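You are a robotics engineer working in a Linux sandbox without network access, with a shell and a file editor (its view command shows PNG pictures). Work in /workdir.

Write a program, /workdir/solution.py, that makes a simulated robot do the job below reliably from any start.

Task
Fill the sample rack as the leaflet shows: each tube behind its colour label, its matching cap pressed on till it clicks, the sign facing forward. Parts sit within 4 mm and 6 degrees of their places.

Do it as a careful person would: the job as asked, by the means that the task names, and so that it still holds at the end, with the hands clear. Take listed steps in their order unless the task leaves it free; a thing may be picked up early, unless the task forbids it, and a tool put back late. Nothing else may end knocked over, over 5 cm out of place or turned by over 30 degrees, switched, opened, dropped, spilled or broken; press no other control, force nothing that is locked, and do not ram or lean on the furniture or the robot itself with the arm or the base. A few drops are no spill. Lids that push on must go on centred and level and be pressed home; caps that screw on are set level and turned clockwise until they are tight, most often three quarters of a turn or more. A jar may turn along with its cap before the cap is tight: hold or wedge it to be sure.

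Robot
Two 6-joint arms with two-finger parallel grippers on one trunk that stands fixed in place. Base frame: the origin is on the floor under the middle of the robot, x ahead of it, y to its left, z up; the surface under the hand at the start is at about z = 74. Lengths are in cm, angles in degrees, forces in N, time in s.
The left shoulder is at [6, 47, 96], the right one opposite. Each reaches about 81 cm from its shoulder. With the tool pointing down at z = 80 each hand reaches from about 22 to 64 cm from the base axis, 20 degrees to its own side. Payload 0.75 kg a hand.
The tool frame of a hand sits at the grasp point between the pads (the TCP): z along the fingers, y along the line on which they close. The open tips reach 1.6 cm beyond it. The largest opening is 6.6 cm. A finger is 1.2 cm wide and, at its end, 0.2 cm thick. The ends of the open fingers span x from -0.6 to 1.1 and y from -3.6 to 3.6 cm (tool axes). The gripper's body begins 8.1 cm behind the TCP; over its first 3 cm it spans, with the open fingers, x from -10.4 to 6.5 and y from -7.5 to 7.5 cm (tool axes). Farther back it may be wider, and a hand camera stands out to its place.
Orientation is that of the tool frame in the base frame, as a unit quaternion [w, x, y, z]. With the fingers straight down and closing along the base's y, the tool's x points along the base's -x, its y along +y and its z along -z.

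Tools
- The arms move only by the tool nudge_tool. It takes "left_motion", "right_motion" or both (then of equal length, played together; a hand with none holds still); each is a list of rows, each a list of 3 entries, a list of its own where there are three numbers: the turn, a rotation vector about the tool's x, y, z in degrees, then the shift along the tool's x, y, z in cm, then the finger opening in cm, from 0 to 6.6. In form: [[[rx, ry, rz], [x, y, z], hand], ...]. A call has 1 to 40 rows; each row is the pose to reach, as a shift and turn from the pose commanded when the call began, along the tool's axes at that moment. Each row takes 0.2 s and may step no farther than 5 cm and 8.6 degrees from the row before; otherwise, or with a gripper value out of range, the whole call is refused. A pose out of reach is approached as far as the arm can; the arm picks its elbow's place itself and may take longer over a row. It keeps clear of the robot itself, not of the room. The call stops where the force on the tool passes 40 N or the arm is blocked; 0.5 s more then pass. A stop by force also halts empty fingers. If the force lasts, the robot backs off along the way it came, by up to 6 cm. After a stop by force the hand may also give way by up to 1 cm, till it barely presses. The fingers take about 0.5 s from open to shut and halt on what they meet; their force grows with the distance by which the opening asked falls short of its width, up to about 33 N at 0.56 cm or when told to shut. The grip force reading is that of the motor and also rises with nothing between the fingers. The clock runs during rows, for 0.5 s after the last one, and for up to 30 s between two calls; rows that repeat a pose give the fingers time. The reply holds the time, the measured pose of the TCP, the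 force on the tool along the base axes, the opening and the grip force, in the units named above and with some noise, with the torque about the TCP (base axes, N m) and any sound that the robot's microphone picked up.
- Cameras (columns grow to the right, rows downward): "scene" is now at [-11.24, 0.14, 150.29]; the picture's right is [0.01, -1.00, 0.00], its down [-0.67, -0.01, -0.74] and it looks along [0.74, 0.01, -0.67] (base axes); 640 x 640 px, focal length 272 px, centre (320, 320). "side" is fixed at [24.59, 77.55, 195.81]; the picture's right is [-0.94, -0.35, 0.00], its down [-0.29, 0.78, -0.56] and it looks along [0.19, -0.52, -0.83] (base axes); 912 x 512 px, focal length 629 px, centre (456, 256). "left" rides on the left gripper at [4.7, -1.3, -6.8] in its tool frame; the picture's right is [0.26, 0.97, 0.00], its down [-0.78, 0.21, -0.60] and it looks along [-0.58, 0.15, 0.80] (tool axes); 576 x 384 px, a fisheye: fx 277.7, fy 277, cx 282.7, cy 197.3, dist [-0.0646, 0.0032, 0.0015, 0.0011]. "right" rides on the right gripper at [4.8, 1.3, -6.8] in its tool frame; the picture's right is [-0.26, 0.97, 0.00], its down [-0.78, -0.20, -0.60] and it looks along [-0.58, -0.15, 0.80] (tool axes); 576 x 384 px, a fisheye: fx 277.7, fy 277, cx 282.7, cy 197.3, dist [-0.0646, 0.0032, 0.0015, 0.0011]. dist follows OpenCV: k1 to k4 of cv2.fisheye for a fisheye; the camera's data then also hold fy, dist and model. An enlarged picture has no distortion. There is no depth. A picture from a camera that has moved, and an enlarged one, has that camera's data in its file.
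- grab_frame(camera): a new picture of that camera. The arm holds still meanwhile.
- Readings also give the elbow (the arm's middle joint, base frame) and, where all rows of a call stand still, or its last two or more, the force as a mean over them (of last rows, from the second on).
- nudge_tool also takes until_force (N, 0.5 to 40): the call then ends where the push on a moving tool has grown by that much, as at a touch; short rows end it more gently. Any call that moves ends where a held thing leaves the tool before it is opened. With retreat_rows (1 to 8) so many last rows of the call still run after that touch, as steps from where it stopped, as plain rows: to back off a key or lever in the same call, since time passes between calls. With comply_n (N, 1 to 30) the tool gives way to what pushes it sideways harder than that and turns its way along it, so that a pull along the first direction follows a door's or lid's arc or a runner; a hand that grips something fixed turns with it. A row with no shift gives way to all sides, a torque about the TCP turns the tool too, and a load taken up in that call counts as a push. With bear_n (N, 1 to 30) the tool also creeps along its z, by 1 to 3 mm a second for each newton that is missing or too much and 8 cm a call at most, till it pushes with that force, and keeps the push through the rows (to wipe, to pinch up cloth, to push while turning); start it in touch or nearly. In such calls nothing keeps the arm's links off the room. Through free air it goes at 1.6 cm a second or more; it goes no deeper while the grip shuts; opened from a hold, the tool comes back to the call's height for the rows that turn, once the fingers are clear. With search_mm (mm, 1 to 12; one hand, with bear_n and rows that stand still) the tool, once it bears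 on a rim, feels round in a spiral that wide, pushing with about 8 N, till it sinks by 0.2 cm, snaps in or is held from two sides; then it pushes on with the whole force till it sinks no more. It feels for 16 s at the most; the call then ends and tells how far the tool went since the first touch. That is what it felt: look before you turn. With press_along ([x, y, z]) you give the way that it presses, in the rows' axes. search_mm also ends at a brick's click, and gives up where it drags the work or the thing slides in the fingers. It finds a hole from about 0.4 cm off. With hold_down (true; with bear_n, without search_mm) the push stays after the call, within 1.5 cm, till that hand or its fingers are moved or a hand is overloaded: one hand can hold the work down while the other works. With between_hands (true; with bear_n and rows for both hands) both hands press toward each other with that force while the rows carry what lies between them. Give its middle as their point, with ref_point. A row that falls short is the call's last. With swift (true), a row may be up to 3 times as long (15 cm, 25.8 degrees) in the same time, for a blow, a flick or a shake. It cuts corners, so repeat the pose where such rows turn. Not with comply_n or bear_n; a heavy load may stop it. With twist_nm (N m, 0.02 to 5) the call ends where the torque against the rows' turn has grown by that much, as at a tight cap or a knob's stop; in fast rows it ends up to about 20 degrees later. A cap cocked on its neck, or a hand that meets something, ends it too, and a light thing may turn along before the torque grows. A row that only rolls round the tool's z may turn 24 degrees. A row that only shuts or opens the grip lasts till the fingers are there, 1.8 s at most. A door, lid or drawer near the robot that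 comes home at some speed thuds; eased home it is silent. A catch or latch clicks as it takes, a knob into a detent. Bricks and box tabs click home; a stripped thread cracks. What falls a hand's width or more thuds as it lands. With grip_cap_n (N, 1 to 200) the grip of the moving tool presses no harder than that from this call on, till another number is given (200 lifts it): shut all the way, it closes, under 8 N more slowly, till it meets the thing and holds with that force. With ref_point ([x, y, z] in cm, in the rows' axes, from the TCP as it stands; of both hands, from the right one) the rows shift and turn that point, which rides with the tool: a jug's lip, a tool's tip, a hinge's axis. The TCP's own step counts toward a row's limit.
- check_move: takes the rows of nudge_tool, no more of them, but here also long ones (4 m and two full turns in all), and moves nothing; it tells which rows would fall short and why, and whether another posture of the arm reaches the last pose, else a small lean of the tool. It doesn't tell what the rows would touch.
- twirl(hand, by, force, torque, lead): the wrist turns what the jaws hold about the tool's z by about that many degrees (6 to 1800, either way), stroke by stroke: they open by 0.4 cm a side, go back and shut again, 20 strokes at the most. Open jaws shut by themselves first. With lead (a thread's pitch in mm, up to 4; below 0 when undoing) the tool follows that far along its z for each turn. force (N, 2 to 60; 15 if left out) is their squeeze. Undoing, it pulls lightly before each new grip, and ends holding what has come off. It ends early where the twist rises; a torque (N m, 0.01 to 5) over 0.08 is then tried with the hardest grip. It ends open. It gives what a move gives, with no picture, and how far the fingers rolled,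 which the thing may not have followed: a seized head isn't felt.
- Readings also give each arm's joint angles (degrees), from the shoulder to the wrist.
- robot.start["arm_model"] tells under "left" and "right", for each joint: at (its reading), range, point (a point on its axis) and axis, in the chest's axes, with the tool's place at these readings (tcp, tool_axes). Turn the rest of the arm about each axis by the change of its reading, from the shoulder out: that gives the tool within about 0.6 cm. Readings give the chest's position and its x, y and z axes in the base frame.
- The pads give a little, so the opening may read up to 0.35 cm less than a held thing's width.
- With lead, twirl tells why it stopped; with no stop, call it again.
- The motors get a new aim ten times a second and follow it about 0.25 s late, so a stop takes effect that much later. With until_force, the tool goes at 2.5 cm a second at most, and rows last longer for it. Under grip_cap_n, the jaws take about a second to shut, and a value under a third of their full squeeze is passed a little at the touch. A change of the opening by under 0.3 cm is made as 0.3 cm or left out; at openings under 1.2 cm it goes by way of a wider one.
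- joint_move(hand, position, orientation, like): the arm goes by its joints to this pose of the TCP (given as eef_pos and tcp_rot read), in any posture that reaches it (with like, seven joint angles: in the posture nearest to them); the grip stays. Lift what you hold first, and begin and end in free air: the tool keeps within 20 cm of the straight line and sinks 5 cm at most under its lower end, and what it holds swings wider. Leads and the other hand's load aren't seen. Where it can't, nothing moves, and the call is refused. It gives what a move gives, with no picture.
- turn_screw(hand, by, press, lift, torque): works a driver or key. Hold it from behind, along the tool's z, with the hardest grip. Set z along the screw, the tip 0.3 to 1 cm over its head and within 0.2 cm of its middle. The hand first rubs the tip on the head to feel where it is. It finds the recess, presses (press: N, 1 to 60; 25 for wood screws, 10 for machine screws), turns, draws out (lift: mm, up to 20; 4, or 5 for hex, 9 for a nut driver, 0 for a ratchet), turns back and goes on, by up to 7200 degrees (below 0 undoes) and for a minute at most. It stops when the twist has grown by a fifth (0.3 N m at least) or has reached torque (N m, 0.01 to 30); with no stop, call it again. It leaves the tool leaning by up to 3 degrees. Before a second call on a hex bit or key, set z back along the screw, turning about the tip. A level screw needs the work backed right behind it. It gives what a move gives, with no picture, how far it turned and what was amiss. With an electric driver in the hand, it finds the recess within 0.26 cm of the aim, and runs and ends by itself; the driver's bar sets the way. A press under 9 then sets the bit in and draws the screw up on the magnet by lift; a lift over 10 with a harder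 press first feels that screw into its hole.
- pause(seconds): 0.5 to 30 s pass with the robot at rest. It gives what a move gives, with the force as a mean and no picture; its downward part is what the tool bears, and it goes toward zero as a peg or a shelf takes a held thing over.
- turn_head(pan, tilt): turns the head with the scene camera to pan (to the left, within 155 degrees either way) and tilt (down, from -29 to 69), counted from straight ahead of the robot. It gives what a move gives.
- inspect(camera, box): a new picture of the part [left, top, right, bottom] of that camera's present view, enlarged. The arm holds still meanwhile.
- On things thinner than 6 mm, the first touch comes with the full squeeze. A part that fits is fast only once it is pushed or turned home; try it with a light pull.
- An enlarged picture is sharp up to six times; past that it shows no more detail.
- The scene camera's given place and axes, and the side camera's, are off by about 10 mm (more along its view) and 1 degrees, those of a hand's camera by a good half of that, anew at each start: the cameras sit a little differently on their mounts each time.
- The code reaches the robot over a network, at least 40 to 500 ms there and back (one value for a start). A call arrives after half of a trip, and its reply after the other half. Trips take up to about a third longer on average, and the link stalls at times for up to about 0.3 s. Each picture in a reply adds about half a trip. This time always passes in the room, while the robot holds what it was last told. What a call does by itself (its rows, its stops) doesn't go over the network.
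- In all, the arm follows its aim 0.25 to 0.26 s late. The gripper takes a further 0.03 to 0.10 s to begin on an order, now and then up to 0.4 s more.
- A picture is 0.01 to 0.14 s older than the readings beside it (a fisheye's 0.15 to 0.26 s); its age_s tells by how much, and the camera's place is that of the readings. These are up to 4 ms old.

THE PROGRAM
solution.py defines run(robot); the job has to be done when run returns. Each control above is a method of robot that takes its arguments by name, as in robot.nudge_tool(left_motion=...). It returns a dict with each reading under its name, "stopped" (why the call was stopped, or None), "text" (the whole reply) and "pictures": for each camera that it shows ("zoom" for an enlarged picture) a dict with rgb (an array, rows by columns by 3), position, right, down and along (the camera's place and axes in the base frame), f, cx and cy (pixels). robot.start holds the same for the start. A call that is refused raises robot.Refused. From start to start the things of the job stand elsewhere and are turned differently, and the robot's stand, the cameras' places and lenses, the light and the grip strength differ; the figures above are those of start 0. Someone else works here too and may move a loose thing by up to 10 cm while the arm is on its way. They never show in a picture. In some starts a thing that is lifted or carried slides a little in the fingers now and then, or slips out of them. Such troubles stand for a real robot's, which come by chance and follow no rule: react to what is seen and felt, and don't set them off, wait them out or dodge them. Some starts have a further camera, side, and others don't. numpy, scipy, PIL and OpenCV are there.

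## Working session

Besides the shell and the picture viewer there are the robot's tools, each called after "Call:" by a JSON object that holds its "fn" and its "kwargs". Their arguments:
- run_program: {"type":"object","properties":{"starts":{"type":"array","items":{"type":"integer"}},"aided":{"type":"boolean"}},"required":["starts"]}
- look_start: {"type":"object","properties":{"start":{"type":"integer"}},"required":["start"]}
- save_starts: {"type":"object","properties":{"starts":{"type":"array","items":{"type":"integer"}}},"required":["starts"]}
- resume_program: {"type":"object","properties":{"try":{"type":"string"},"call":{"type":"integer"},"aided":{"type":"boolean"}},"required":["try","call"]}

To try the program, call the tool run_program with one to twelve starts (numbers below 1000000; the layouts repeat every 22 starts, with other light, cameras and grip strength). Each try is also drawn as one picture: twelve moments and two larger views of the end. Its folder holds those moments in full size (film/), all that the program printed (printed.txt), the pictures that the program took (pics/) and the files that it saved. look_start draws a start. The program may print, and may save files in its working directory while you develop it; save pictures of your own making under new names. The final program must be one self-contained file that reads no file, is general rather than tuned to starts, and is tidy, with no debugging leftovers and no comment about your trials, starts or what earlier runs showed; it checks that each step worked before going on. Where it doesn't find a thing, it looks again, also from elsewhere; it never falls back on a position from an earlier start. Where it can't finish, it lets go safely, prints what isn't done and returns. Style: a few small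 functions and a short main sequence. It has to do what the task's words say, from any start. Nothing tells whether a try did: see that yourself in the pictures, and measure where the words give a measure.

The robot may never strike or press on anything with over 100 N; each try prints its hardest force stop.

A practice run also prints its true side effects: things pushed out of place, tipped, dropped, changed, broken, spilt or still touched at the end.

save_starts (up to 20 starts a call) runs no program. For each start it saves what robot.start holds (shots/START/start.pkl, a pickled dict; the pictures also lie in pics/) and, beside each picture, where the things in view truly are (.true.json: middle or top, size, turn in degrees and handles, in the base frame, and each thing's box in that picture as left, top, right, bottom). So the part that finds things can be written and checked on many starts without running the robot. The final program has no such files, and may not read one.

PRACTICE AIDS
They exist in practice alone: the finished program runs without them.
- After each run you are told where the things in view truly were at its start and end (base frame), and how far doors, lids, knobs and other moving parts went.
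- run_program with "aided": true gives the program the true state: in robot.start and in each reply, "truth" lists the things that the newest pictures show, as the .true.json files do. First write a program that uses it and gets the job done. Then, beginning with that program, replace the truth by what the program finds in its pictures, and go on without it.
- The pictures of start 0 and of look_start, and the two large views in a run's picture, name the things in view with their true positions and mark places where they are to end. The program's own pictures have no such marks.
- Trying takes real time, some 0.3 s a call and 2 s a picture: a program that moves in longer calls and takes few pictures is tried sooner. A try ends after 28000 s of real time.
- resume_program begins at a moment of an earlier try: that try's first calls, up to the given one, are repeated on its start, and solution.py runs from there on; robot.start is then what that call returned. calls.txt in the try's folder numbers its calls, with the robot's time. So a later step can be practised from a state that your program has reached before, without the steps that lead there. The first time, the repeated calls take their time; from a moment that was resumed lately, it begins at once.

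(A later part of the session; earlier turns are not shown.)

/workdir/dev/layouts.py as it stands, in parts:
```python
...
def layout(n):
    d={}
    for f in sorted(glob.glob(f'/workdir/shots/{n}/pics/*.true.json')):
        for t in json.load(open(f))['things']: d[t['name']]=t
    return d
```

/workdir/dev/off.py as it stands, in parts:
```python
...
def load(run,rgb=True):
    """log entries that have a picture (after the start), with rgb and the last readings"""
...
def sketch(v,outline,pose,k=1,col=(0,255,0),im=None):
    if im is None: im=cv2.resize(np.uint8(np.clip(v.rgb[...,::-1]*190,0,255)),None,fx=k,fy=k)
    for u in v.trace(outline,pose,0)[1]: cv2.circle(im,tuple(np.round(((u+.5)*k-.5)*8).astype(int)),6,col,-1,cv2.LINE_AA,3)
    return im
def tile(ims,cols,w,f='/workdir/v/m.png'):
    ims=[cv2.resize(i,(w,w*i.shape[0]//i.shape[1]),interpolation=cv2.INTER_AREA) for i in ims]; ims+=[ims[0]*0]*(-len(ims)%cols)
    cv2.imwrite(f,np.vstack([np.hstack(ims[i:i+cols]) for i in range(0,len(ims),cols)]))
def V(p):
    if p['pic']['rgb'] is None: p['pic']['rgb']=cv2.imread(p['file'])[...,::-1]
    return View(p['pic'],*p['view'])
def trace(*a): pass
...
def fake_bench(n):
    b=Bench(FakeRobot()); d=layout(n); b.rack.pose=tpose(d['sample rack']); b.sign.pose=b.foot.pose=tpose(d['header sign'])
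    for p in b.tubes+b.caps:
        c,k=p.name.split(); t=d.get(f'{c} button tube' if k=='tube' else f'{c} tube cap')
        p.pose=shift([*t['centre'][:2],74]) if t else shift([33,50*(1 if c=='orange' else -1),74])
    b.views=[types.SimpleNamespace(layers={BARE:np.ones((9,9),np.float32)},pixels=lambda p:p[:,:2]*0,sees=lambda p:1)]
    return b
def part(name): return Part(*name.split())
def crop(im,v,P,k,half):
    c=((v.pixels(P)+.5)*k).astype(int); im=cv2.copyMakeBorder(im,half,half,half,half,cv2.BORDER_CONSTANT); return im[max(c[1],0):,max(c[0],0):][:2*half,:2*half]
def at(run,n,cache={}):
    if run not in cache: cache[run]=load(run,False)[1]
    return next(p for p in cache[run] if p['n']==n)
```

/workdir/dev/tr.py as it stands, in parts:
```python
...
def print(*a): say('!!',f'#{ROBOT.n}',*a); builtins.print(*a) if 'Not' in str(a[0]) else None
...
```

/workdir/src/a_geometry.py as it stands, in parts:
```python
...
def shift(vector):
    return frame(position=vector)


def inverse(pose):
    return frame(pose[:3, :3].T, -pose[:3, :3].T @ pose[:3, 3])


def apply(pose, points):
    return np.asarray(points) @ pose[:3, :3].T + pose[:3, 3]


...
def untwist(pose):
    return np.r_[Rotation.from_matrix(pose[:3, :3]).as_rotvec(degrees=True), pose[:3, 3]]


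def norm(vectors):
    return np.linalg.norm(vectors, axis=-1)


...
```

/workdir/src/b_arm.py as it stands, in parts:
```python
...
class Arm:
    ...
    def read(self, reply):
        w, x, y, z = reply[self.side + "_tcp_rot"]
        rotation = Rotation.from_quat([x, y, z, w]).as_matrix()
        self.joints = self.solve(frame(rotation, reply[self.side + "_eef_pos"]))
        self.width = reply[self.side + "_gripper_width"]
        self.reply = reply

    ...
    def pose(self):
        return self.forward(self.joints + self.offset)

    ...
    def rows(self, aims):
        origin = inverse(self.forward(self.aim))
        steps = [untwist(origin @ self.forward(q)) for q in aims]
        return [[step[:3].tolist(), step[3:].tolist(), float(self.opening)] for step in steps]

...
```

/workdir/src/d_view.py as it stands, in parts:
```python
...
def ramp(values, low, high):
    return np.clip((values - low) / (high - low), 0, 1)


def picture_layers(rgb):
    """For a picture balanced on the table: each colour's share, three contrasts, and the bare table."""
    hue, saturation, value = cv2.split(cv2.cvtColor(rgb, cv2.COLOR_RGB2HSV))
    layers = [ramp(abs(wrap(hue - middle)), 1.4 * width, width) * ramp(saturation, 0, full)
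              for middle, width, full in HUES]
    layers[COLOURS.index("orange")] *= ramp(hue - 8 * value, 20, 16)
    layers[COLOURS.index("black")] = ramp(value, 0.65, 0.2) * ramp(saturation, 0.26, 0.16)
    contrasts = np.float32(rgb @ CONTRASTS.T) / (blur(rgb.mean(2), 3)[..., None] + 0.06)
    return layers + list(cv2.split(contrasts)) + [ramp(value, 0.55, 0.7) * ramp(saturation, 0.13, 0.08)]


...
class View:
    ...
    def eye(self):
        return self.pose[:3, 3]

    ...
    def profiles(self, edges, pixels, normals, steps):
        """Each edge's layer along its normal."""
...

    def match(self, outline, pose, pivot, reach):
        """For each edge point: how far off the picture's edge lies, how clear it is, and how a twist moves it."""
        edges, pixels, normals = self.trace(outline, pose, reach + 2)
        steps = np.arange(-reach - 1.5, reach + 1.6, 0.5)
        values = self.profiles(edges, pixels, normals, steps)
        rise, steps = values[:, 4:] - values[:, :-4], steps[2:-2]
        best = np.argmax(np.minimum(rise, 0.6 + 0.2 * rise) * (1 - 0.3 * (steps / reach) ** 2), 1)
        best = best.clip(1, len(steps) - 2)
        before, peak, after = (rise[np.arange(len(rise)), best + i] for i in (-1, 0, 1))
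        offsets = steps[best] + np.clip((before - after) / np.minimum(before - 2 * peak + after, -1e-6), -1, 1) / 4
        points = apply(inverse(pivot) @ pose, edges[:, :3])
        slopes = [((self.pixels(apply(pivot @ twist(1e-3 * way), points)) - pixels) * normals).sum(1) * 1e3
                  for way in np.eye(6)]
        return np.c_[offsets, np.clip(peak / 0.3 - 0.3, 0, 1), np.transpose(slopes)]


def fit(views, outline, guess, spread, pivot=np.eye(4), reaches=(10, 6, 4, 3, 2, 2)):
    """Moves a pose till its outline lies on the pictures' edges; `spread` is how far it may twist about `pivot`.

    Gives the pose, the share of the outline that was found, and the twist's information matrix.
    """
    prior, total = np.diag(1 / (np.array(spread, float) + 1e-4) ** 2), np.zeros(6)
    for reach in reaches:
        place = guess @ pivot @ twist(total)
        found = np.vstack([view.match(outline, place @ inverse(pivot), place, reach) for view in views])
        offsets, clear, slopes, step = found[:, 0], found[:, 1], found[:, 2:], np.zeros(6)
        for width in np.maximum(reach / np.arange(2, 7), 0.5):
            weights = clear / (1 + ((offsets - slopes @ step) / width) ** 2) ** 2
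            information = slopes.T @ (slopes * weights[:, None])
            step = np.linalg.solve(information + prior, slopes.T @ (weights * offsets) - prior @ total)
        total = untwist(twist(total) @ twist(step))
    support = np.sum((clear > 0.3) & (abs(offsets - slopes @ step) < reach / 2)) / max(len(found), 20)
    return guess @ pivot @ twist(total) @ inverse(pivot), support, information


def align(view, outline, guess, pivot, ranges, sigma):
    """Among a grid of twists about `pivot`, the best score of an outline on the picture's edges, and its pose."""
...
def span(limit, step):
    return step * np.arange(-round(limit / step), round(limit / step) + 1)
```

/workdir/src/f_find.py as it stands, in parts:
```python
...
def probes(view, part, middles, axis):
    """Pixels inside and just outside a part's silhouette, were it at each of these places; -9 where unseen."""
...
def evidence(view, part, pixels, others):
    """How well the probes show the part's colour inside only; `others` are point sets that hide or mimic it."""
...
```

View /workdir/start0/pics/000_scene.png

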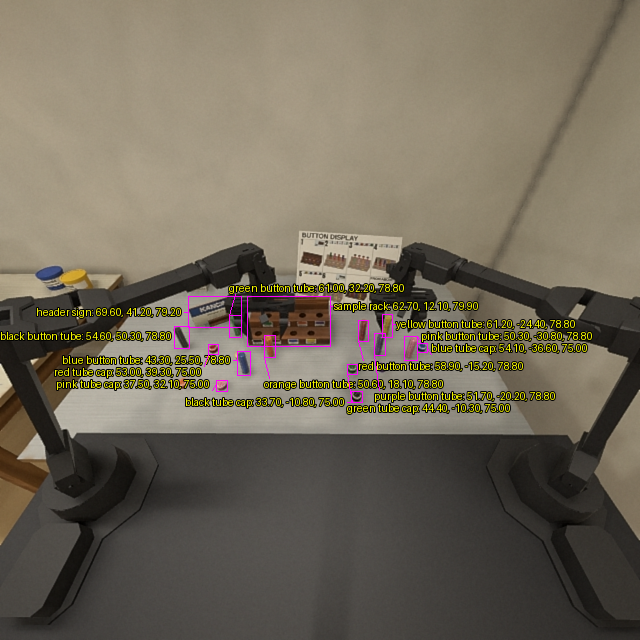

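```bash
cd /workdir && wc -l runs/021_start7/out.txt && cut -c1-200 runs/021_start7/out.txt | sed -n 1,135p; tail -3 runs/021_start7/calls.txt; cat runs/021_start7/printed.txt | head -20
```

```text
344 runs/021_start7/out.txt
#2 == prepare
#48 == bring_rack
#51 survey 3 rack [54.56 -0.16] -95.8 true [54.40 -0.10] -96
#53 locate yellow cap [41.11 15.94] moved [0.11 0.24] sup 0.92 vs true [0.11 -0.06]
#55 locate yellow cap [40.96 15.98] moved [-0.15 0.04] sup 1.00 vs true [-0.04 -0.02]
#58 locate yellow cap [40.85 15.93] moved [-0.11 -0.05] sup 0.83 vs true [-0.05 0.03]
#59 hold l yellow cap tilt 14 w 3.0 fit [0.16 -0.03 0.09] sup 0.72 true-mine [-0.06 0.01 -0.03] tilt 0 vs 0
#63 hold l yellow cap tilt 14 w 3.0 fit [-0.57 -0.01 0.09] sup 0.81 true-mine [0.00 0.30 0.21] tilt 0 vs 0
#72 survey 3 rack [54.56 -0.16] -95.8 true [54.40 -0.10] -96
#75 rack [54.47 -0.24 74.08] yaw -95.9 lean 0.3 sup 0.95
#77 pin r tilt 24 [0.02 -0.00 0.01] [2.6, 2.9, 3.9] [54.4, -0.1, 79.9] -96.0 0 
#78 pin r tilt 24 [0.96 -0.08 -0.03] [24.4, 21.8, 2.2] [54.3, -0.2, 79.9] -96.0 0 
#79 pin r tilt 24 [0.57 -0.64 0.08] [23.6, 17.3, 2.4] [53.0, -0.5, 79.9] -95.0 0 
#80 pin r tilt 24 [0.94 -0.76 0.09] [25.6, 14.1, 3.0] [52.4, -0.6, 79.9] -95.0 0 
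#81 pin r tilt 24 [0.24 -0.32 0.13] [18.9, 2.9, 3.9] [50.7, -0.5, 79.9] -97.0 0 
#82 pin r tilt 24 [0.26 -0.08 0.14] [24.3, 10.6, 5.4] [48.8, -0.4, 79.9] -98.0 0 
#83 pin r tilt 24 [-0.15 0.14 0.16] [23.7, 11.0, 5.6] [46.4, -0.3, 79.9] -99.0 0 
#84 pin r tilt 24 [-0.28 0.24 0.19] [22.7, 11.2, 5.5] [44.4, -0.3, 79.9] -101.0 0 
#85 pin r tilt 24 [0.12 0.16 0.20] [22.3, 12.0, 6.7] [42.8, -0.4, 79.9] -101.0 0 
#86 pin r tilt 24 [0.07 0.07 0.21] [21.2, 12.4, 8.4] [40.7, -0.5, 79.9] -101.0 0 
#87 pin r tilt 24 [0.06 0.06 0.22] [20.6, 9.7, 9.1] [40.7, -0.5, 79.9] -101.0 0 
#93 survey 3 rack [40.81 -0.61] -100.8 true [40.70 -0.50] -101
#96 rack [40.73 -0.61 73.79] yaw -100.7 lean 0.3 sup 0.89
#98 pin l tilt 8 [-0.06 0.04 0.06] [2.2, -3.3, 4.9] [40.7, -0.5, 79.9] -101.0 0 
#99 pin l tilt 8 [0.67 0.19 -0.51] [18.4, -15.8, 2.4] [40.7, -0.5, 79.9] -101.0 0 
#100 pin l tilt 8 [0.47 0.59 -0.43] [19.5, -12.2, -0.7] [40.0, -0.3, 79.9] -98.0 0 
#101 pin l tilt 8 [0.17 0.61 -0.30] [20.5, -10.2, -1.0] [39.2, -0.3, 79.9] -95.0 0 
#102 pin l tilt 8 [0.15 0.32 -0.17] [19.9, -7.0, -0.1] [38.5, -0.5, 79.9] -93.0 0 
#103 pin l tilt 8 [-0.16 -0.12 0.08] [19.4, -9.4, -0.7] [37.0, -0.8, 79.9] -87.0 0 
#104 pin l tilt 8 [-0.28 -0.19 0.14] [7.8, -0.1, -1.6] [36.9, -0.8, 79.9] -87.0 0 
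#110 survey 3 rack [36.92 -0.89] -86.8 true [36.90 -0.80] -87
#110 == calibrate
#138 == fill green tube
#141 survey 3 rack [37.00 -0.79] -86.9 true [36.90 -0.80] -87
#143 locate green tube [53.67 29.46] moved [0.07 -0.24] sup 0.66 vs true [0.27 -0.34]
#145 locate green tube [53.61 29.57] moved [-0.06 0.11] sup 0.82 vs true [0.21 -0.23]
#148 locate green tube [53.74 29.47] moved [0.13 -0.10] sup 0.67 vs true [0.34 -0.33]
#149 hold l green tube tilt 22 w 2.55 fit [0.23 0.07 -0.11] sup 0.77 true-mine [0.42 0.19 -0.12] tilt 0 vs 0
#153 hold l green tube tilt 22 w 2.55 fit [1.34 -0.03 -0.04] sup 0.63 true-mine [0.19 0.19 -0.26] tilt 0 vs 0
#153 rack [36.89 -0.83 73.82] yaw -86.8 lean 0.4 sup 0.81
#156 hover [0.00 0.42 0.79] lean 12 true [-0.38 0.49 0.75] tilt 12 [4.0, -5.4, -5.9]  
#157 in [0.28 0.03 -2.40] lean 1 true [-0.16 0.14 -2.45] tilt 0 [2.2, -2.9, 5.5]  
#160 == fill pink tube
#164 survey 3 rack [36.99 -0.79] -86.9 true [36.90 -0.80] -87
#166 locate pink tube [65.17 -32.01] moved [-0.33 -0.11] sup 0.78 vs true [0.17 -0.31]
#168 locate pink tube [65.10 -32.04] moved [-0.07 -0.03] sup 0.93 vs true [0.10 -0.34]
#175 locate pink tube [65.22 -32.02] moved [0.12 0.02] sup 0.59 vs true [0.12 -0.32]
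#176 hold r pink tube tilt 22 w 2.55 fit [0.17 -0.01 -0.18] sup 0.82 true-mine [0.05 0.33 -0.06] tilt 1 vs 0
#181 hold r pink tube tilt 22 w 2.55 fit [1.18 -0.18 -0.04] sup 0.71 true-mine [0.34 0.18 -0.18] tilt 1 vs 0
#181 rack [36.96 -0.88 74.00] yaw -86.9 lean 0.3 sup 0.86
#184 hover [-0.04 -0.49 0.87] lean 12 true [-0.35 -0.37 0.96] tilt 12 [-7.8, -20.0, -1.4]  
#185 in [0.32 -0.08 -2.50] lean 0 true [-0.01 -0.02 -2.45] tilt 0 [0.9, 3.5, 4.4]  
#188 == fill orange tube
#192 survey 3 rack [36.99 -0.79] -86.9 true [36.90 -0.80] -87
#194 locate orange tube [61.86 21.87] moved [-0.14 -0.13] sup 0.86 vs true [0.26 -0.23]
#196 locate orange tube [61.82 21.90] moved [-0.04 0.03] sup 0.80 vs true [0.22 -0.20]
#204 locate orange tube [62.07 21.85] moved [0.26 -0.06] sup 0.45 vs true [0.27 -0.25]
#205 hold l orange tube tilt 23 w 2.55 fit [0.82 -0.10 -0.28] sup 0.59 true-mine [0.09 0.28 -0.19] tilt 1 vs 0
#209 hold l orange tube tilt 23 w 2.55 fit [1.46 -0.13 -0.17] sup 0.58 true-mine [0.16 0.11 -0.47] tilt 1 vs 0
#209 rack [36.86 -0.73 73.58] yaw -86.7 lean 0.5 sup 0.77
#212 hover [0.01 0.36 0.84] lean 12 true [-0.46 0.37 0.85] tilt 12 [10.1, -23.2, -1.3]  
#213 in [0.14 -0.03 -2.49] lean 0 true [-0.21 -0.00 -2.55] tilt 2 [1.8, -6.7, 4.3]  
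#216 == fill purple tube
#220 survey 3 rack [36.99 -0.79] -86.9 true [36.90 -0.80] -87
#222 locate purple tube [52.60 -29.30] moved [0.40 -0.20] sup 0.87 vs true [0.10 -0.30]
#224 locate purple tube [52.56 -29.25] moved [-0.04 0.04] sup 0.95 vs true [0.06 -0.25]
#229 locate purple tube [52.73 -29.27] moved [0.17 -0.01] sup 0.73 vs true [0.13 -0.37]
#230 hold r purple tube tilt 22 w 2.55 fit [0.74 -0.08 -0.07] sup 0.88 true-mine [0.23 0.25 -0.24] tilt 0 vs 0
#234 hold r purple tube tilt 22 w 2.55 fit [1.43 -0.18 0.02] sup 0.82 true-mine [0.24 0.21 -0.22] tilt 0 vs 0
#234 rack [36.94 -0.89 74.04] yaw -87.0 lean 0.1 sup 0.77
#236 hover [-0.03 -0.45 0.76] lean 12 true [-0.37 -0.24 0.85] tilt 12 [1.4, 0.0, 4.3]  
#237 in [0.19 -0.09 -2.51] lean 0 true [-0.16 0.05 -2.35] tilt 1 [2.0, 2.4, 5.3]  
#240 == fill green cap
#244 survey 3 rack [36.98 -0.79] -86.9 true [36.90 -0.80] -87
#246 locate green cap [50.28 -23.32] moved [0.18 0.18] sup 0.97 vs true [0.08 -0.12]
#248 locate green cap [50.30 -23.35] moved [0.03 -0.02] sup 1.00 vs true [0.10 -0.15]
#252 locate green cap [50.33 -23.34] moved [0.02 0.01] sup 0.79 vs true [0.13 -0.14]
#253 hold r green cap tilt 22 w 3.02 fit [0.20 -0.00 0.00] sup 0.79 true-mine [-0.01 0.19 -0.05] tilt 0 vs 0
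#257 hold r green cap tilt 22 w 3.0 fit [0.99 -0.12 0.10] sup 0.87 true-mine [0.15 0.35 -0.03] tilt 0 vs 0
#257 rack [37.09 -0.87 74.09] yaw -87.0 lean 0.2 sup 0.78
#259 hover [0.00 0.46 1.13] lean 12 true [-0.08 0.53 1.17] tilt 12 [3.0, 4.4, 3.4]  
#260 in [0.30 -0.31 -0.06] lean 1 true [0.21 -0.16 0.05] tilt 0 [6.0, 8.9, 12.3]  
#264 hold r green cap tilt 22 w 3.0 fit [2.30 -0.14 0.09] sup 0.87 true-mine [0.12 0.30 -0.02] tilt 2 vs 0
#264 rack [37.11 -0.85 74.02] yaw -87.0 lean 0.2 sup 0.77
#266 hover [-0.02 0.46 1.08] lean 12 true [-0.08 0.53 1.07] tilt 12 [2.2, 4.2, 4.5]  
#267 in [0.09 0.00 -0.91] lean 0 true [0.04 0.10 -0.95] tilt 2 [0.4, -0.3, 4.0]  
#268 press [0.40 0.01 -0.97] lean 1 true [0.36 0.17 -0.95] tilt 1 [8.2, 15.5, 13.3]  
#269 press [0.37 0.03 -0.99] lean 1 true [0.28 0.12 -0.95] tilt 1 [7.7, 14.0, 14.1]  
#270 press [0.16 0.07 -1.01] lean 0 true [0.13 0.15 -1.05] tilt 1 [2.6, 2.7, 11.9]  
#271 press [0.16 0.08 -1.01] lean 0 true [0.13 0.15 -1.05] tilt 1 [-0.1, 0.5, 13.2]  
#272 press [0.04 0.02 -1.10] lean 0 true [0.04 0.11 -1.05] tilt 0 [-3.5, -4.0, 13.1]  heard: snap
#275 == fill pink cap
#279 survey 3 rack [36.98 -0.79] -86.9 true [36.90 -0.80] -87
#281 locate pink cap [47.31 32.57] moved [0.01 0.07] sup 1.00 vs true [0.21 -0.13]
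#283 locate pink cap [47.16 32.58] moved [-0.15 0.01] sup 0.53 vs true [0.06 -0.12]
#286 locate pink cap [47.26 32.62] moved [0.10 0.04] sup 0.66 vs true [0.16 -0.18]
#287 hold l pink cap tilt 14 w 3.05 fit [-0.46 0.04 -0.07] sup 0.77 true-mine [0.22 0.04 -0.11] tilt 0 vs 0
#291 hold l pink cap tilt 14 w 3.02 fit [-1.77 0.05 -0.03] sup 0.97 true-mine [0.11 0.13 -0.25] tilt 1 vs 0
#291 rack [36.95 -0.81 73.85] yaw -86.8 lean 0.6 sup 0.67
#293 hover [-0.02 -0.45 1.05] lean 12 true [-0.26 -0.48 1.17] tilt 12 [1.5, -2.0, 4.6]  
#294 in [0.38 0.21 -0.03] lean 1 true [0.14 0.16 0.05] tilt 4 [3.7, -3.3, 14.5]  
#298 hold l pink cap tilt 14 w 3.0 fit [-0.77 0.04 -0.06] sup 0.73 true-mine [0.08 0.12 -0.29] tilt 3 vs 0
#298 rack [36.97 -0.86 73.95] yaw -86.7 lean 0.3 sup 0.70
#301 hover [0.03 -0.51 0.86] lean 12 true [-0.15 -0.48 1.07] tilt 12 [2.6, -2.9, 4.7]  
#302 in [-0.11 0.08 -1.10] lean 0 true [-0.29 0.10 -0.95] tilt 3 [2.6, -3.0, 6.2]  
#303 press [0.06 -0.04 -1.13] lean 0 true [-0.13 -0.04 -0.95] tilt 3 [2.0, -2.5, 7.4]  
#304 press [0.16 -0.05 -1.22] lean 1 true [0.02 -0.03 -1.05] tilt 3 [6.1, -10.0, 13.2]  
#305 press [0.07 -0.00 -1.24] lean 1 true [-0.12 -0.04 -1.05] tilt 3 [3.6, -5.9, 11.4]  
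#306 press [-0.21 -0.01 -1.26] lean 0 true [-0.35 0.01 -1.05] tilt 2 [-2.6, 1.0, 9.7]  heard: snap
#309 == fill orange cap
#313 survey 3 rack [36.98 -0.79] -86.9 true [36.90 -0.80] -87
#315 locate orange cap [38.81 38.97] moved [-0.09 0.17] sup 0.97 
#317 locate orange cap [38.81 38.90] moved [0.00 -0.07] sup 0.79 
#320 locate orange cap [38.83 38.92] moved [0.02 0.02] sup 0.83 
#321 hold l orange cap tilt 22 w 3.05 fit [-0.70 0.03 -0.05] sup 0.80 
#325 hold l orange cap tilt 22 w 3.05 fit [-1.05 0.04 -0.03] sup 0.83 
#325 rack [36.90 -0.86 73.78] yaw -86.8 lean 0.5 sup 0.65
#330 hover [-0.01 -0.43 0.65] lean 12  [9.8, -19.3, -1.7]  
#331 in [0.06 -0.02 -1.01] lean 0  [3.1, -6.7, 8.3]  
#332 press [0.10 -0.05 -1.01] lean 0  [-3.5, 6.6, 5.9]  
#333 press [0.15 -0.07 -1.09] lean 0  [-5.4, 11.1, 7.5]  
#334 press [0.15 -0.06 -1.08] lean 0  [-8.7, 14.1, 7.8]  
#335 press [0.17 0.00 -1.07] lean 0  [-7.1, 12.7, 9.5]  
#336 press [0.26 -0.05 -1.09] lean 1  [0.9, -0.3, 14.2]  
#337 press [0.23 0.00 -1.21] lean 1  [-3.4, 2.6, 13.4]  heard: snap
#340 == fill purple cap
#344 survey 3 rack [36.99 -0.79] -86.9 true [36.90 -0.80] -87
#346 locate purple cap [40.73 -31.38] moved [0.43 -0.18] sup 1.00 
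#348 locate purple cap [40.73 -31.42] moved [0.00 -0.04] sup 1.00 
#353 locate purple cap [40.67 -31.48] moved [-0.06 -0.06] sup 0.87 
#354 hold r purple cap tilt 14 w 3.05 fit [0.42 -0.05 0.10] sup 0.77 
#358 hold r purple cap tilt 14 w 3.05 fit [1.87 -0.09 0.10] sup 0.73 
#358 rack [36.99 -0.79 74.07] yaw -86.9 lean 0.2 sup 0.68
#360 hover [0.05 0.53 0.85] lean 12  [0.7, 1.1, 5.1]  
#361 in [0.10 0.03 -0.99] lean 0  [2.6, 1.1, 6.8]  
815 1236.6 s inspect
816 1237.0 s inspect
817 1237.2 s inspect
```

```bash
cd /workdir && ls v | head -80; ls shots; cat shots/0/pics/000_scene.true.json | head -60; cat dev/layouts.py; python - <<'E'
import sys; sys.path.insert(0,'dev')
from layouts import layout
for n in range(22):
    d=layout(n); s=d['header sign']; r=d['sample rack']
    print(n,'sign',s['centre'][:2],s['yaw'],'rack',r['centre'][:2],r['yaw'])
E
```

```text
008_zoom.png
012_zoom.png
a.png
b.png
lay.png
m.png
m0.png
m1.png
o.txt
0
1
10
11
12
13
14
15
16
17
18
19
2
20
21
3
4
5
6
7
8
9
{"time_s": 0.0, "things": [{"name": "sample rack", "centre": [62.7, 12.1, 79.9], "size": [30.0, 14.6, 11.8], "yaw": -89.0, "tilt": 0, "foot_top_z": [74.0, 85.8], "box": [247, 296, 330, 346]}, {"name": "black button tube", "centre": [54.6, 50.3, 78.8], "size": [2.7, 2.7, 9.5], "yaw": -45.0, "tilt": 0, "foot_top_z": [74.0, 83.5], "box": [174, 326, 189, 348]}, {"name": "red button tube", "centre": [58.9, -15.2, 78.8], "size": [2.7, 2.7, 9.5], "yaw": -67.0, "tilt": 0, "foot_top_z": [74.0, 83.5], "box": [358, 320, 368, 341]}, {"name": "blue button tube", "centre": [43.3, 25.5, 78.8], "size": [2.7, 2.7, 9.5], "yaw": -112.0, "tilt": 0, "foot_top_z": [74.0, 83.5], "box": [237, 351, 250, 375]}, {"name": "yellow button tube", "centre": [61.2, -24.4, 78.8], "size": [2.7, 2.7, 9.5], "yaw": -121.0, "tilt":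 0, "foot_top_z": [74.0, 83.5], "box": [382, 314, 392, 337]}, {"name": "green button tube", "centre": [61.0, 32.2, 78.8], "size": [2.7, 2.7, 9.5], "yaw": -62.0, "tilt": 0, "foot_top_z": [74.0, 83.5], "box": [229, 315, 241, 337]}, {"name": "pink button tube", "centre": [50.3, -30.8, 78.8], "size": [2.7, 2.7, 9.5], "yaw": -87.0, "tilt": 0, "foot_top_z": [74.0, 83.5], "box": [404, 336, 417, 360]}, {"name": "orange button tube", "centre": [50.6, 18.1, 78.8], "size": [2.7, 2.7, 9.5], "yaw": -106.0, "tilt": 0, "foot_top_z": [74.0, 83.5], "box": [264, 335, 275, 357]}, {"name": "purple button tube", "centre": [51.7, -20.2, 78.8], "size": [2.7, 2.7, 9.5], "yaw": -67.0, "tilt": 0, "foot_top_z": [74.0, 83.5], "box": [374, 333, 385, 355]}, {"name": "header sign", "centre": [69.6, 41.2, 79.2], "size": [20.0, 0.5, 9.5], "yaw": -59.0, "tilt": 0, "foot_top_z": [74.5, 84.0], "box": [188, 296, 241, 327]}, {"name": "black tube cap", "centre": [33.7, -10.8, 75.0], "size": [3.2, 3.2, 1.9], "yaw": 140.0, "tilt": 0, "foot_top_z": [74.0, 75.9], "box": [351, 391, 362, 402]}, {"name": "red tube cap", "centre": [53.0, 39.3, 75.0], "size": [3.2, 3.2, 1.9], "yaw": -5.0, "tilt": 0, "foot_top_z": [74.0, 75.9], "box": [208, 344, 218, 354]}, {"name": "blue tube cap", "centre": [54.1, -36.6, 75.0], "size": [3.2, 3.2, 1.9], "yaw": -163.0, "tilt": 0, "foot_top_z": [74.0, 75.9], "box": [417, 343, 427, 352]}, {"name": "yellow tube cap", "centre": [49.8, 28.9, 75.0], "size": [3.2, 3.2, 1.9], "yaw": -116.0, "tilt": 0, "foot_top_z": [74.0, 75.9]}, {"name": "green tube cap", "centre": [44.4, -10.3, 75.0], "size": [3.2, 3.2, 1.9], "yaw": -124.0, "tilt": 0, "foot_top_z": [74.0, 75.9], "box": [347, 364, 357, 374]}, {"name": "pink tube cap", "centre": [37.5, 32.1, 75.0], "size": [3.2, 3.2, 1.9], "yaw": -45.0, "tilt":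 0, "foot_top_z": [74.0, 75.9], "box": [216, 380, 227, 391]}]}import json,glob,numpy as np
def layout(n):
    d={}
    for f in sorted(glob.glob(f'/workdir/shots/{n}/pics/*.true.json')):
        for t in json.load(open(f))['things']: d[t['name']]=t
    return d
0 sign [69.6, 41.2] -59.0 rack [62.7, 12.1] -89.0
1 sign [68.5, 32.2] -79.0 rack [62.4, 6.0] 6.0
2 sign [63.1, 41.5] -60.0 rack [58.0, 10.1] -95.0
3 sign [72.8, 18.2] -76.0 rack [61.9, -9.2] -99.0
4 sign [73.4, 34.5] -122.0 rack [62.2, 14.3] 2.0
5 sign [64.0, 15.3] -51.0 rack [61.9, -10.8] -101.0
6 sign [69.4, 17.9] -110.0 rack [61.2, -11.1] -74.0
7 sign [77.7, 27.5] -111.0 rack [54.4, -0.1] -96.0
8 sign [66.7, 19.9] -96.0 rack [60.0, -10.4] -102.0
9 sign [77.4, 23.0] -127.0 rack [55.4, 1.4] -94.0
10 sign [76.3, 38.8] -87.0 rack [60.3, 10.1] -77.0
11 sign [62.0, 29.5] -89.0 rack [56.2, -1.5] -92.0
12 sign [72.8, 17.9] -129.0 rack [58.6, -10.9] -90.0
13 sign [66.7, 30.9] -88.0 rack [50.9, -0.6] 155.0
14 sign [63.6, 32.8] -65.0 rack [56.5, -0.7] -100.0
15 sign [70.5, 40.7] -82.0 rack [58.9, 9.0] -93.0
16 sign [75.6, 18.1] -103.0 rack [55.0, -5.9] 5.0
17 sign [74.6, 16.9] -102.0 rack [58.6, -10.2] -87.0
18 sign [70.4, 20.1] -126.0 rack [63.7, -10.8] -79.0
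19 sign [74.3, 30.1] -118.0 rack [53.7, -1.3] -88.0
20 sign [61.2, 26.1] -75.0 rack [56.1, 3.0] 5.0
21 sign [62.8, 39.8] -112.0 rack [57.6, 9.7] -85.0
```

```bash
cd /workdir && cat > q1.py <<'E'
exec(open('dev/off.py').read())
log,P=load('021_start7',False)
ps=[p for p in P if 110<p['n']<139]
print([(p['n'],p['camera']) for p in ps])
ims=[cv2.imread(p['file']) for p in (ps[3],ps[-1])]
print([i.shape for i in ims])
cv2.imwrite('v/m.png',np.hstack([cv2.resize(i,(int(i.shape[1]*500/i.shape[0]),500)) for i in ims]))
E
python q1.py
```

```text
[(111, 'scene'), (113, 'left'), (115, 'left'), (117, 'left'), (119, 'left'), (121, 'left'), (123, 'left'), (126, 'right'), (128, 'right'), (130, 'right'), (132, 'right'), (134, 'right'), (136, 'right'), (138, 'scene')]
[(576, 576, 3), (640, 640, 3)]
```

View /workdir/v/m.png

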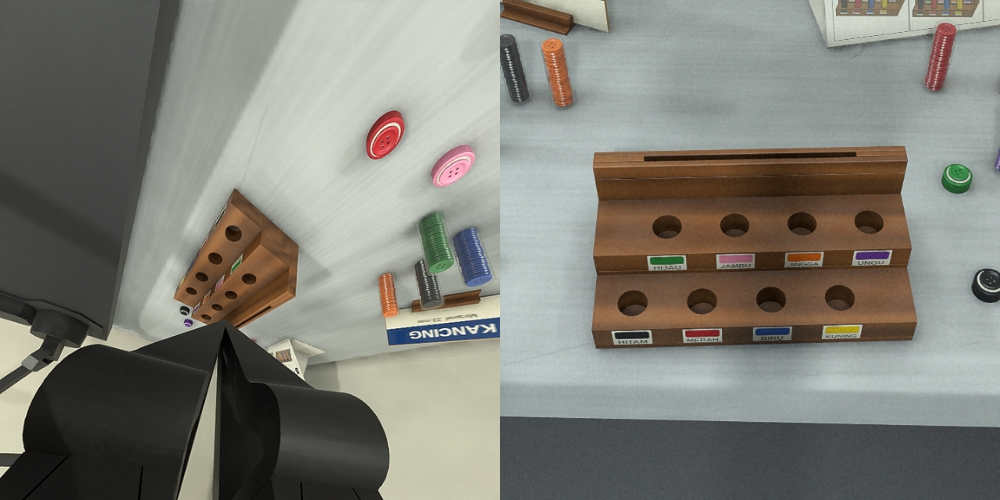

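```bash
cd /workdir && python - <<'E'
import re
s=open('src/d_view.py').read()
s=s.replace('''    def match(self, outline, pose, pivot, reach):
        """For each edge point: how far off the picture's edge lies, how clear it is, and how a twist moves it."""
        edges, pixels, normals = self.trace(outline, pose, reach + 2)
        steps = np.arange(-reach - 1.5, reach + 1.6, 0.5)
        values = self.profiles(edges, pixels, normals, steps)''','''    def match(self, outline, pose, pivot, reach, grain):
        """For each edge point: how many grains off the picture's edge lies, how clear it is, how a twist moves it."""
        edges, pixels, normals = self.trace(outline, pose, grain * (reach + 2))
        steps = np.arange(-reach - 1.5, reach + 1.6, 0.5)
        values = self.profiles(edges, pixels, grain * normals, steps)''')
s=s.replace('''        return np.c_[offsets, np.clip(peak / 0.3 - 0.3, 0, 1), np.transpose(slopes)]''','''        return np.c_[offsets, np.clip(peak / 0.3 - 0.3, 0, 1), np.transpose(slopes) / grain]''')
s=s.replace('reaches=(10, 6, 4, 3, 2, 2)):','reaches=(10, 6, 4, 3, 2, 2), grain=1):')
s=s.replace('place, reach) for view in views])','place, reach, grain) for view in views])')
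s=s.replace('ramp(value, 0.65, 0.2) * ramp(saturation, 0.26, 0.16)','ramp(value, 0.85, 0.25) * ramp(saturation, 0.26, 0.16)')
open('src/d_view.py','w').write(s)
E
cat > q2.py <<'E'
exec(open('dev/off.py').read())
res={}
for run in ('021_start7','021_start11','021_start0'):
    log,P=load(run,False)
    for p in P:
        nt=p['note']
        if not nt or nt[0]!='locate': continue
        v=V(p); p['pic']['rgb']=None
        if v.opening<4: continue
        Q=part(nt[1]); pose=nt[-1]; row=[]
        for g in (1,2,3):
            q,s,_=fit([v],Q.outline,pose,[0,0,0,1,1,0],np.eye(4),(6,4,3,2,2),g)
            q2,s2,_=fit([v],Q.outline,shift([0,4.5,0])@pose,[0,0,0,1,1,0],np.eye(4),(6,4,3,2,2),g)
            row+=[s,norm(q[:3,3]-pose[:3,3]),s2]
        e=evidence(v,Q,probes(v,Q,q[None,:3,3]+Q.height/2*Z,Z),[])[0]
        res.setdefault(nt[1],[]).append(row+[e])
for k,r in sorted(res.items()):
    r=np.array(r); print(f'{k:12}',len(r),'min sup',r[:,0:9:3].min(0),'max move',r[:,1:9:3].max(0),'neg',r[:,2:9:3].max(0),'evid',r[:,9].min().round(2))
E
python q2.py
```

```text
black cap    6 min sup [0.78 0.92 0.95] max move [0.03 0.03 0.09] neg [0.15 0.2  0.23] evid 0.69
black tube   8 min sup [0.46 0.76 0.75] max move [0.16 0.12 0.15] neg [0.03 0.07 0.08] evid 0.51
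blue cap     6 min sup [0.8 1.  1. ] max move [0.   0.01 0.04] neg [0.   0.   0.06] evid 0.95
blue tube    6 min sup [0.67 0.85 0.9 ] max move [0.   0.03 0.05] neg [0. 0. 0.] evid 0.76
green cap    8 min sup [0.8 1.  1. ] max move [0.   0.02 0.04] neg [0. 0. 0.] evid 0.9
green tube   16 min sup [0.2  0.27 0.47] max move [0.01 0.2  0.24] neg [0. 0. 0.] evid 0.48
orange cap   4 min sup [0.79 1.   1.  ] max move [0.   0.02 0.02] neg [0. 0. 0.] evid 0.94
orange tube  6 min sup [0.55 0.88 0.93] max move [0.   0.04 0.07] neg [0.12 0.19 0.19] evid 0.87
pink cap     4 min sup [0.5 1.  1. ] max move [0.   0.04 0.04] neg [0. 0. 0.] evid 0.91
pink tube    4 min sup [0.78 0.92 0.97] max move [0.   0.05 0.1 ] neg [0. 0. 0.] evid 1.0
purple cap   6 min sup [0.94 1.   1.  ] max move [0.   0.02 0.05] neg [0. 0. 0.] evid 0.76
purple tube  4 min sup [0.67 0.93 1.  ] max move [0.   0.19 0.21] neg [0. 0. 0.] evid 0.91
red cap      4 min sup [0.81 1.   1.  ] max move [0.   0.02 0.07] neg [0. 0. 0.] evid 1.0
red tube     4 min sup [0.76 0.81 0.88] max move [0.   0.03 0.06] neg [0.   0.   0.22] evid 0.81
yellow cap   10 min sup [0.66 1.   1.  ] max move [0.   0.04 0.05] neg [0. 0. 0.] evid 1.0
yellow tube  2 min sup [0.85 1.   1.  ] max move [0.   0.04 0.05] neg [0. 0. 0.] evid 1.0
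```

```bash
cd /workdir && sed -i 's/ramp(value, 0.85, 0.25) \* ramp(saturation, 0.26, 0.16)/ramp(value, 0.75, 0.2) * ramp(saturation, 0.26, 0.16)/' src/d_view.py && python q2.py | grep black; cat > q3.py <<'E'
exec(open('dev/off.py').read())
def tname(n):
    c,k=n.split(); return f'{c} button tube' if k=='tube' else f'{c} tube cap'
for run in ('021_start7','021_start11','021_start0'):
    log,P=load(run,False); rows=[]
    for p in P:
        nt=p['note']
        if not nt or nt[0]!='hold': continue
        v=V(p); p['pic']['rgb']=None
        Q=part(nt[1]); hold=nt[2]; tool=inverse(hold)
        guess=align(v,Q.outline,v.hand@hold,tool,[0,0,0,span(1.5,.15),0,span(1.5,.15)],3)[1]
        q,s,I=fit([v],Q.outline,guess,[0.3,2,0,.5,.03,.5],tool,(4,3,2,2,2),2)
        d=untwist(inverse(v.hand)@q@tool); t=p['truth'].get(tname(nt[1]))
        e=v.hand[:3,:3].T@(t['centre']-apply(q,Q.height/2*Z)) if t else np.zeros(3)
        print(run[4:],p['n'],nt[1],d[[1,3,5]],f'{s:.2f}',e) if s<0.7 or norm(d[3:])>0.3 else None
        rows.append([s,*d[[1,3,5]]])
    print(np.mean(rows,0),np.std(rows,0),len(rows))
E
python q3.py
```

```text
black cap    6 min sup [0.76 0.92 0.91] max move [0.01 0.03 0.11] neg [0.15 0.22 0.23] evid 0.65
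black tube   8 min sup [0.45 0.75 0.75] max move [0.16 0.11 0.16] neg [0.02 0.08 0.08] evid 0.24
start7 405 red tube [-0.76  0.07  0.72] 0.76 [-0.03  0.35 -0.68]
start7 466 blue tube [1.86 0.28 0.98] 0.87 [0.06 0.25 0.11]
start7 544 black cap [-0.01 -0.08  0.12] 0.56 [ 0.06  0.13 -0.18]
start7 720 yellow cap [-0.16  0.1  -0.29] 0.97 [0.17 0.02 0.13]
[ 0.9   0.13  0.02 -0.01] [0.09 0.58 0.1  0.27] 26
start11 65 red tube [0.66 0.13 1.21] 0.91 [ 0.16  0.26 -0.11]
start11 267 green tube [0.72 0.56 0.47] 0.52 [ 0.77  0.61 -0.18]
start11 318 pink tube [ 0.56 -0.17  0.68] 0.85 [ 0.33  0.47 -0.69]
[ 0.9  -0.06  0.04  0.11] [0.1  0.46 0.15 0.34] 18
start0 90 blue tube [-0.51  0.14  1.17] 0.63 [-0.66 -0.35 -0.92]
start0 194 black cap [ 0.17 -0.29  0.19] 0.83 [ 0.05 -0.41 -0.18]
start0 324 green tube [0.11 0.12 1.08] 0.19 [0.91 0.43 4.46]
[ 0.84 -0.02  0.01  0.17] [0.22 0.27 0.1  0.41] 13
```

```bash
cd /workdir && grep -E "^#(40[0-9]|41[0-2]) " runs/021_start7/out.txt | cut -c1-170; grep -E "^#(31[0-9]|32[0-4]) " runs/021_start11/out.txt | cut -c1-170;  grep -E "^#(8[4-9]|9[0-4]) " runs/021_start0/out.txt | cut -c1-170; cat > q4.py <<'E'
exec(open('dev/off.py').read())
ims=[]
for run,n in (('021_start7',405),('021_start11',318),('021_start0',90),('021_start7',466)):
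    p=at(run,n); v=V(p); nt=p['note']
    Q=part(nt[1]); hold=nt[2]; tool=inverse(hold)
    guess=align(v,Q.outline,v.hand@hold,tool,[0,0,0,span(1.5,.15),0,span(1.5,.15)],3)[1]
    q,s,I=fit([v],Q.outline,guess,[0.3,2,0,.5,.03,.5],tool,(4,3,2,2,2),2)
    im=sketch(v,Q.outline,q,2,(0,255,255)); im=sketch(v,Q.outline,v.hand@hold,2,(255,0,255),im)
    ims.append(crop(im,v,apply(q,6.5*Z),2,260)[:,110:410])
tile(ims,4,300)
E
python q4.py
```

```text
#401 locate red tube [65.72 -23.04] moved [-0.07 -0.03] sup 0.80 vs true [0.12 -0.34]
#404 locate red tube [65.79 -23.01] moved [0.07 0.02] sup 0.80 vs true [0.09 -0.31]
#405 hold r red tube tilt 30 w 2.55 fit [0.97 -0.12 0.06] sup 0.80 true-mine [0.01 0.32 0.06] tilt 0 vs 0
#410 hold r red tube tilt 30 w 2.55 fit [0.68 -0.09 0.13] sup 0.78 true-mine [0.25 0.23 -0.09] tilt 0 vs 0
#410 rack [37.03 -0.82 74.11] yaw -87.1 lean 0.4 sup 0.57
#412 hover [-0.08 -0.46 0.84] lean 12 true [-0.19 -0.34 0.95] tilt 12 [0.9, 1.8, 4.5]  
#310 survey 3 rack [34.74 -1.38] -88.1 true [34.10 -1.20] -87
#312 locate pink tube [54.85 -38.15] moved [-0.15 0.05] sup 0.97 vs true [0.25 -0.35]
#314 locate pink tube [54.82 -38.11] moved [-0.03 0.05] sup 0.95 vs true [0.22 -0.31]
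#317 locate pink tube [54.86 -38.13] moved [0.04 -0.02] sup 0.69 vs true [0.26 -0.33]
#318 hold r pink tube tilt 22 w 2.55 fit [0.55 -0.08 0.14] sup 0.72 true-mine [0.20 0.45 -0.02] tilt 0 vs 0
#322 hold r pink tube tilt 22 w 2.55 fit [0.89 -0.18 0.13] sup 0.63 true-mine [0.45 0.42 -0.26] tilt 0 vs 0
#322 rack [34.58 -1.46 73.92] yaw -88.1 lean 0.2 sup 0.82
#324 hover [-0.03 -0.38 0.88] lean 12 true [-0.18 -0.45 0.85] tilt 12 [1.7, 3.8, 4.3]  
#85 locate blue tube [42.71 25.35] moved [0.12 -0.07] sup 0.53 vs true [-0.59 -0.15]
#86 hold l blue tube tilt 14 w 2.55 fit [1.81 -0.11 0.08] sup 0.69 true-mine [-0.43 0.42 0.06] tilt 0 vs 0
#90 hold l blue tube tilt 14 w 2.55 fit [1.82 -0.12 0.07] sup 0.68 true-mine [-0.56 -0.34 0.26] tilt 0 vs 0
```

View /workdir/v/m.png

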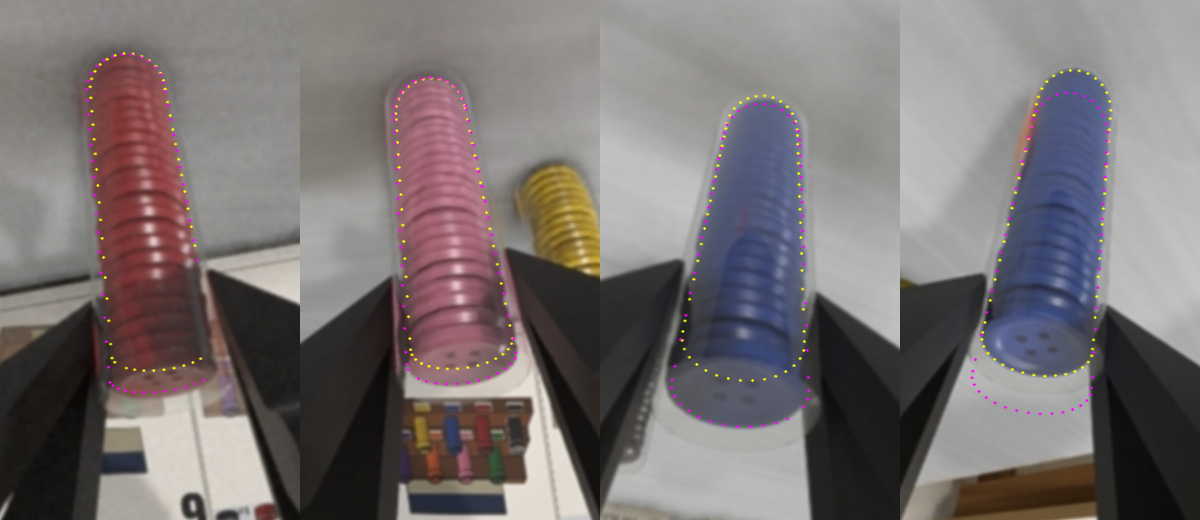

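```bash
cd /workdir && grep -E "^#(2[4-9][0-9]) " runs/021_start11/out.txt | cut -c1-170; grep -E "^#(6[0-9]) " runs/021_start11/out.txt | cut -c1-170;  grep -E "^#(4[67][0-9]) " runs/021_start7/out.txt | cut -c1-170; cat > q3.py <<'E'
exec(open('dev/off.py').read())
def tname(n):
    c,k=n.split(); return f'{c} button tube' if k=='tube' else f'{c} tube cap'
F={'plain':lambda x:x,'.05-.5':lambda x:ramp(x,.05,.5),'.1-.35':lambda x:ramp(x,.1,.35),'sqrt':np.sqrt}
rows={k:[] for k in F}
for run in ('021_start7','021_start11','021_start0'):
    log,P=load(run,False)
    for p in P:
        nt=p['note']
        if not nt or nt[0]!='hold': continue
        v=V(p); p['pic']['rgb']=None
        Q=part(nt[1]); hold=nt[2]; tool=inverse(hold); lay=v.layers[Q.layer]; out=[]; flag=False
        for k,f in F.items():
            v.layers[Q.layer]=f(lay)
            guess=align(v,Q.outline,v.hand@hold,tool,[0,0,0,span(1.5,.15),0,span(1.5,.15)],3)[1]
            q,s,I=fit([v],Q.outline,guess,[0.3,2,0,.5,.03,.5],tool,(4,3,2,2,2),2)
            d=untwist(inverse(v.hand)@q@tool); out.append(f'{d[[3,5]]} {s:.2f}'); flag|=s<0.7 or norm(d[3:])>0.4
            rows[k].append([s,*d[[1,3,5]]])
        if flag: print(run[4:],p['n'],nt[1],*out)
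for k in F: print(k,np.median(rows[k],0))
E
python q3.py
```

```text
#242 hold l green tube tilt 22 w 2.55 fit [-2.55 0.55 0.60] sup 0.57 true-mine [0.94 0.19 0.65] tilt 1 vs 0
#242 rack [34.54 -1.39 74.00] yaw -88.1 lean 0.1 sup 0.89
#244 hover [-0.04 0.44 0.97] lean 12 true [-0.15 0.75 0.05] tilt 12 [1.6, -3.3, 4.1]  
#245 in [0.70 -0.11 -1.59] lean 1 true [0.32 0.01 -2.55] tilt 3 [3.9, -6.6, 18.1]  
#249 hold l green tube tilt 22 w 2.58 fit [3.79 0.13 -0.11] sup 0.28 true-mine [1.23 0.28 0.50] tilt 5 vs 0
#249 rack [34.54 -1.41 74.00] yaw -88.1 lean 0.1 sup 0.86
#251 hover [0.03 0.46 1.07] lean 12 true [-0.31 0.72 0.16] tilt 13 [-2.1, 5.2, 5.2]  
#252 in [0.64 -0.18 -1.63] lean 1 true [0.33 -0.10 -2.55] tilt 3 [4.9, -7.2, 18.0]  
#256 hold l green tube tilt 22 w 2.58 fit [4.63 0.13 -0.09] sup 0.30 true-mine [1.29 0.28 0.46] tilt 4 vs 0
#256 rack [34.54 -1.40 74.00] yaw -88.1 lean 0.1 sup 0.87
#261 hover [0.02 0.45 1.00] lean 12 true [-0.32 0.72 0.16] tilt 14 [7.6, -12.6, -1.9]  
#262 in [0.48 -0.18 -1.71] lean 1 true [0.20 -0.02 -2.55] tilt 2 [3.9, -6.9, 18.2]  
#267 hold l green tube tilt 22 w 2.55 fit [4.87 0.13 -0.19] sup 0.35 true-mine [1.36 0.62 0.27] tilt 3 vs 0
#274 == fill green tube
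#278 survey 3 rack [34.74 -1.38] -88.1 true [34.10 -1.20] -87
#280 locate green tube [50.45 38.05] moved [-0.35 -0.05] sup 0.37 vs true [0.85 -0.25]
#280 == fill green tube
#284 survey 3 rack [34.74 -1.38] -88.1 true [34.10 -1.20] -87
#286 locate green tube [50.45 38.01] moved [-0.35 -0.09] sup 0.44 vs true [0.85 -0.29]
#288 locate green tube [50.45 38.00] moved [-0.00 -0.01] sup 0.60 vs true [0.85 -0.30]
#292 locate green tube [50.44 37.96] moved [-0.01 -0.03] sup 0.58 vs true [0.94 -0.34]
#293 hold l green tube tilt 14 w 2.55 fit [-0.58 -0.03 0.07] sup 0.72 true-mine [0.94 0.16 -0.28] tilt 1 vs 0
#297 hold l green tube tilt 14 w 2.55 fit [-0.50 -0.08 0.16] sup 0.49 true-mine [0.57 0.07 -0.06] tilt 0 vs 0
#297 rack [34.57 -1.37 74.04] yaw -88.1 lean 0.1 sup 0.87
#60 locate red tube [57.82 -20.65] moved [0.08 0.00] sup 0.72 vs true [0.42 -0.25]
#61 hold r red tube tilt 14 w 2.55 fit [0.04 0.02 -0.11] sup 0.79 true-mine [-0.10 0.49 -0.00] tilt 0 vs 0
#65 hold r red tube tilt 14 w 2.55 fit [-0.90 0.41 0.85] sup 0.76 true-mine [0.33 0.26 1.08] tilt 1 vs 0
#460 hover [-0.23 0.43 1.17] lean 12 true [-0.37 0.80 0.35] tilt 13 [-4.6, 10.6, 0.9]  
#461 in [0.33 -0.20 -1.78] lean 1 true [0.16 -0.04 -2.55] tilt 1 [2.3, -10.2, 15.5]  
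#466 hold l blue tube tilt 22 w 2.55 fit [1.88 0.29 0.96] sup 0.78 true-mine [0.45 0.26 1.04] tilt 1 vs 0
#477 == fill blue tube
start7 205 orange tube [-0.09 -0.22] 0.81 [-0.05 -0.34] 0.80 [-0.05 -0.35] 0.78 [ 0.03 -0.44] 0.76
start7 405 red tube [0.07 0.72] 0.76 [-0.06  0.02] 0.92 [-0.02 -0.02] 0.92 [-0.08  0.03] 0.92
start7 466 blue tube [0.28 0.98] 0.87 [0.34 0.89] 0.90 [0.37 0.86] 0.90 [0.37 0.82] 0.86
start7 544 black cap [-0.08  0.12] 0.56 [-0.06  0.07] 0.58 [-0.06  0.04] 0.55 [-0.04  0.05] 0.58
start7 720 yellow cap [ 0.1  -0.29] 0.97 [ 0.18 -0.43] 0.90 [ 0.21 -0.47] 0.90 [ 0.13 -0.37] 0.94
start7 794 yellow cap [ 0.07 -0.2 ] 0.97 [ 0.17 -0.38] 0.94 [ 0.21 -0.43] 0.90 [ 0.11 -0.29] 0.93
start11 65 red tube [0.13 1.21] 0.91 [0.25 1.15] 0.95 [0.25 1.1 ] 0.96 [0.21 1.19] 0.98
start11 109 black cap [-0.03  0.1 ] 0.90 [ 0.12 -0.09] 0.80 [ 0.55 -0.58] 0.68 [-0.01  0.06] 0.87
start11 267 green tube [0.56 0.47] 0.52 [0.61 0.4 ] 0.57 [0.63 0.37] 0.61 [0.62 0.37] 0.57
start11 318 pink tube [-0.17  0.68] 0.85 [-0.04  0.74] 0.90 [-0.1   0.16] 0.81 [-0.04  0.75] 0.90
start0 86 blue tube [ 0.06 -0.05] 0.75 [ 0.13 -0.12] 0.78 [ 0.15 -0.13] 0.77 [ 0.52 -0.47] 0.66
start0 90 blue tube [0.14 1.17] 0.63 [-0.06  0.04] 0.90 [-0.04  0.04] 0.91 [-0.04 -0.02] 0.91
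start0 324 green tube [0.12 1.08] 0.19 [0.33 1.52] 0.22 [0.25 1.51] 0.22 [0.3  1.17] 0.23
plain [ 0.91 -0.05  0.03 -0.04]
.05-.5 [ 0.9  -0.05  0.09 -0.12]
.1-.35 [ 0.9  -0.1   0.1  -0.16]
sqrt [ 0.92 -0.13  0.06 -0.11]
```

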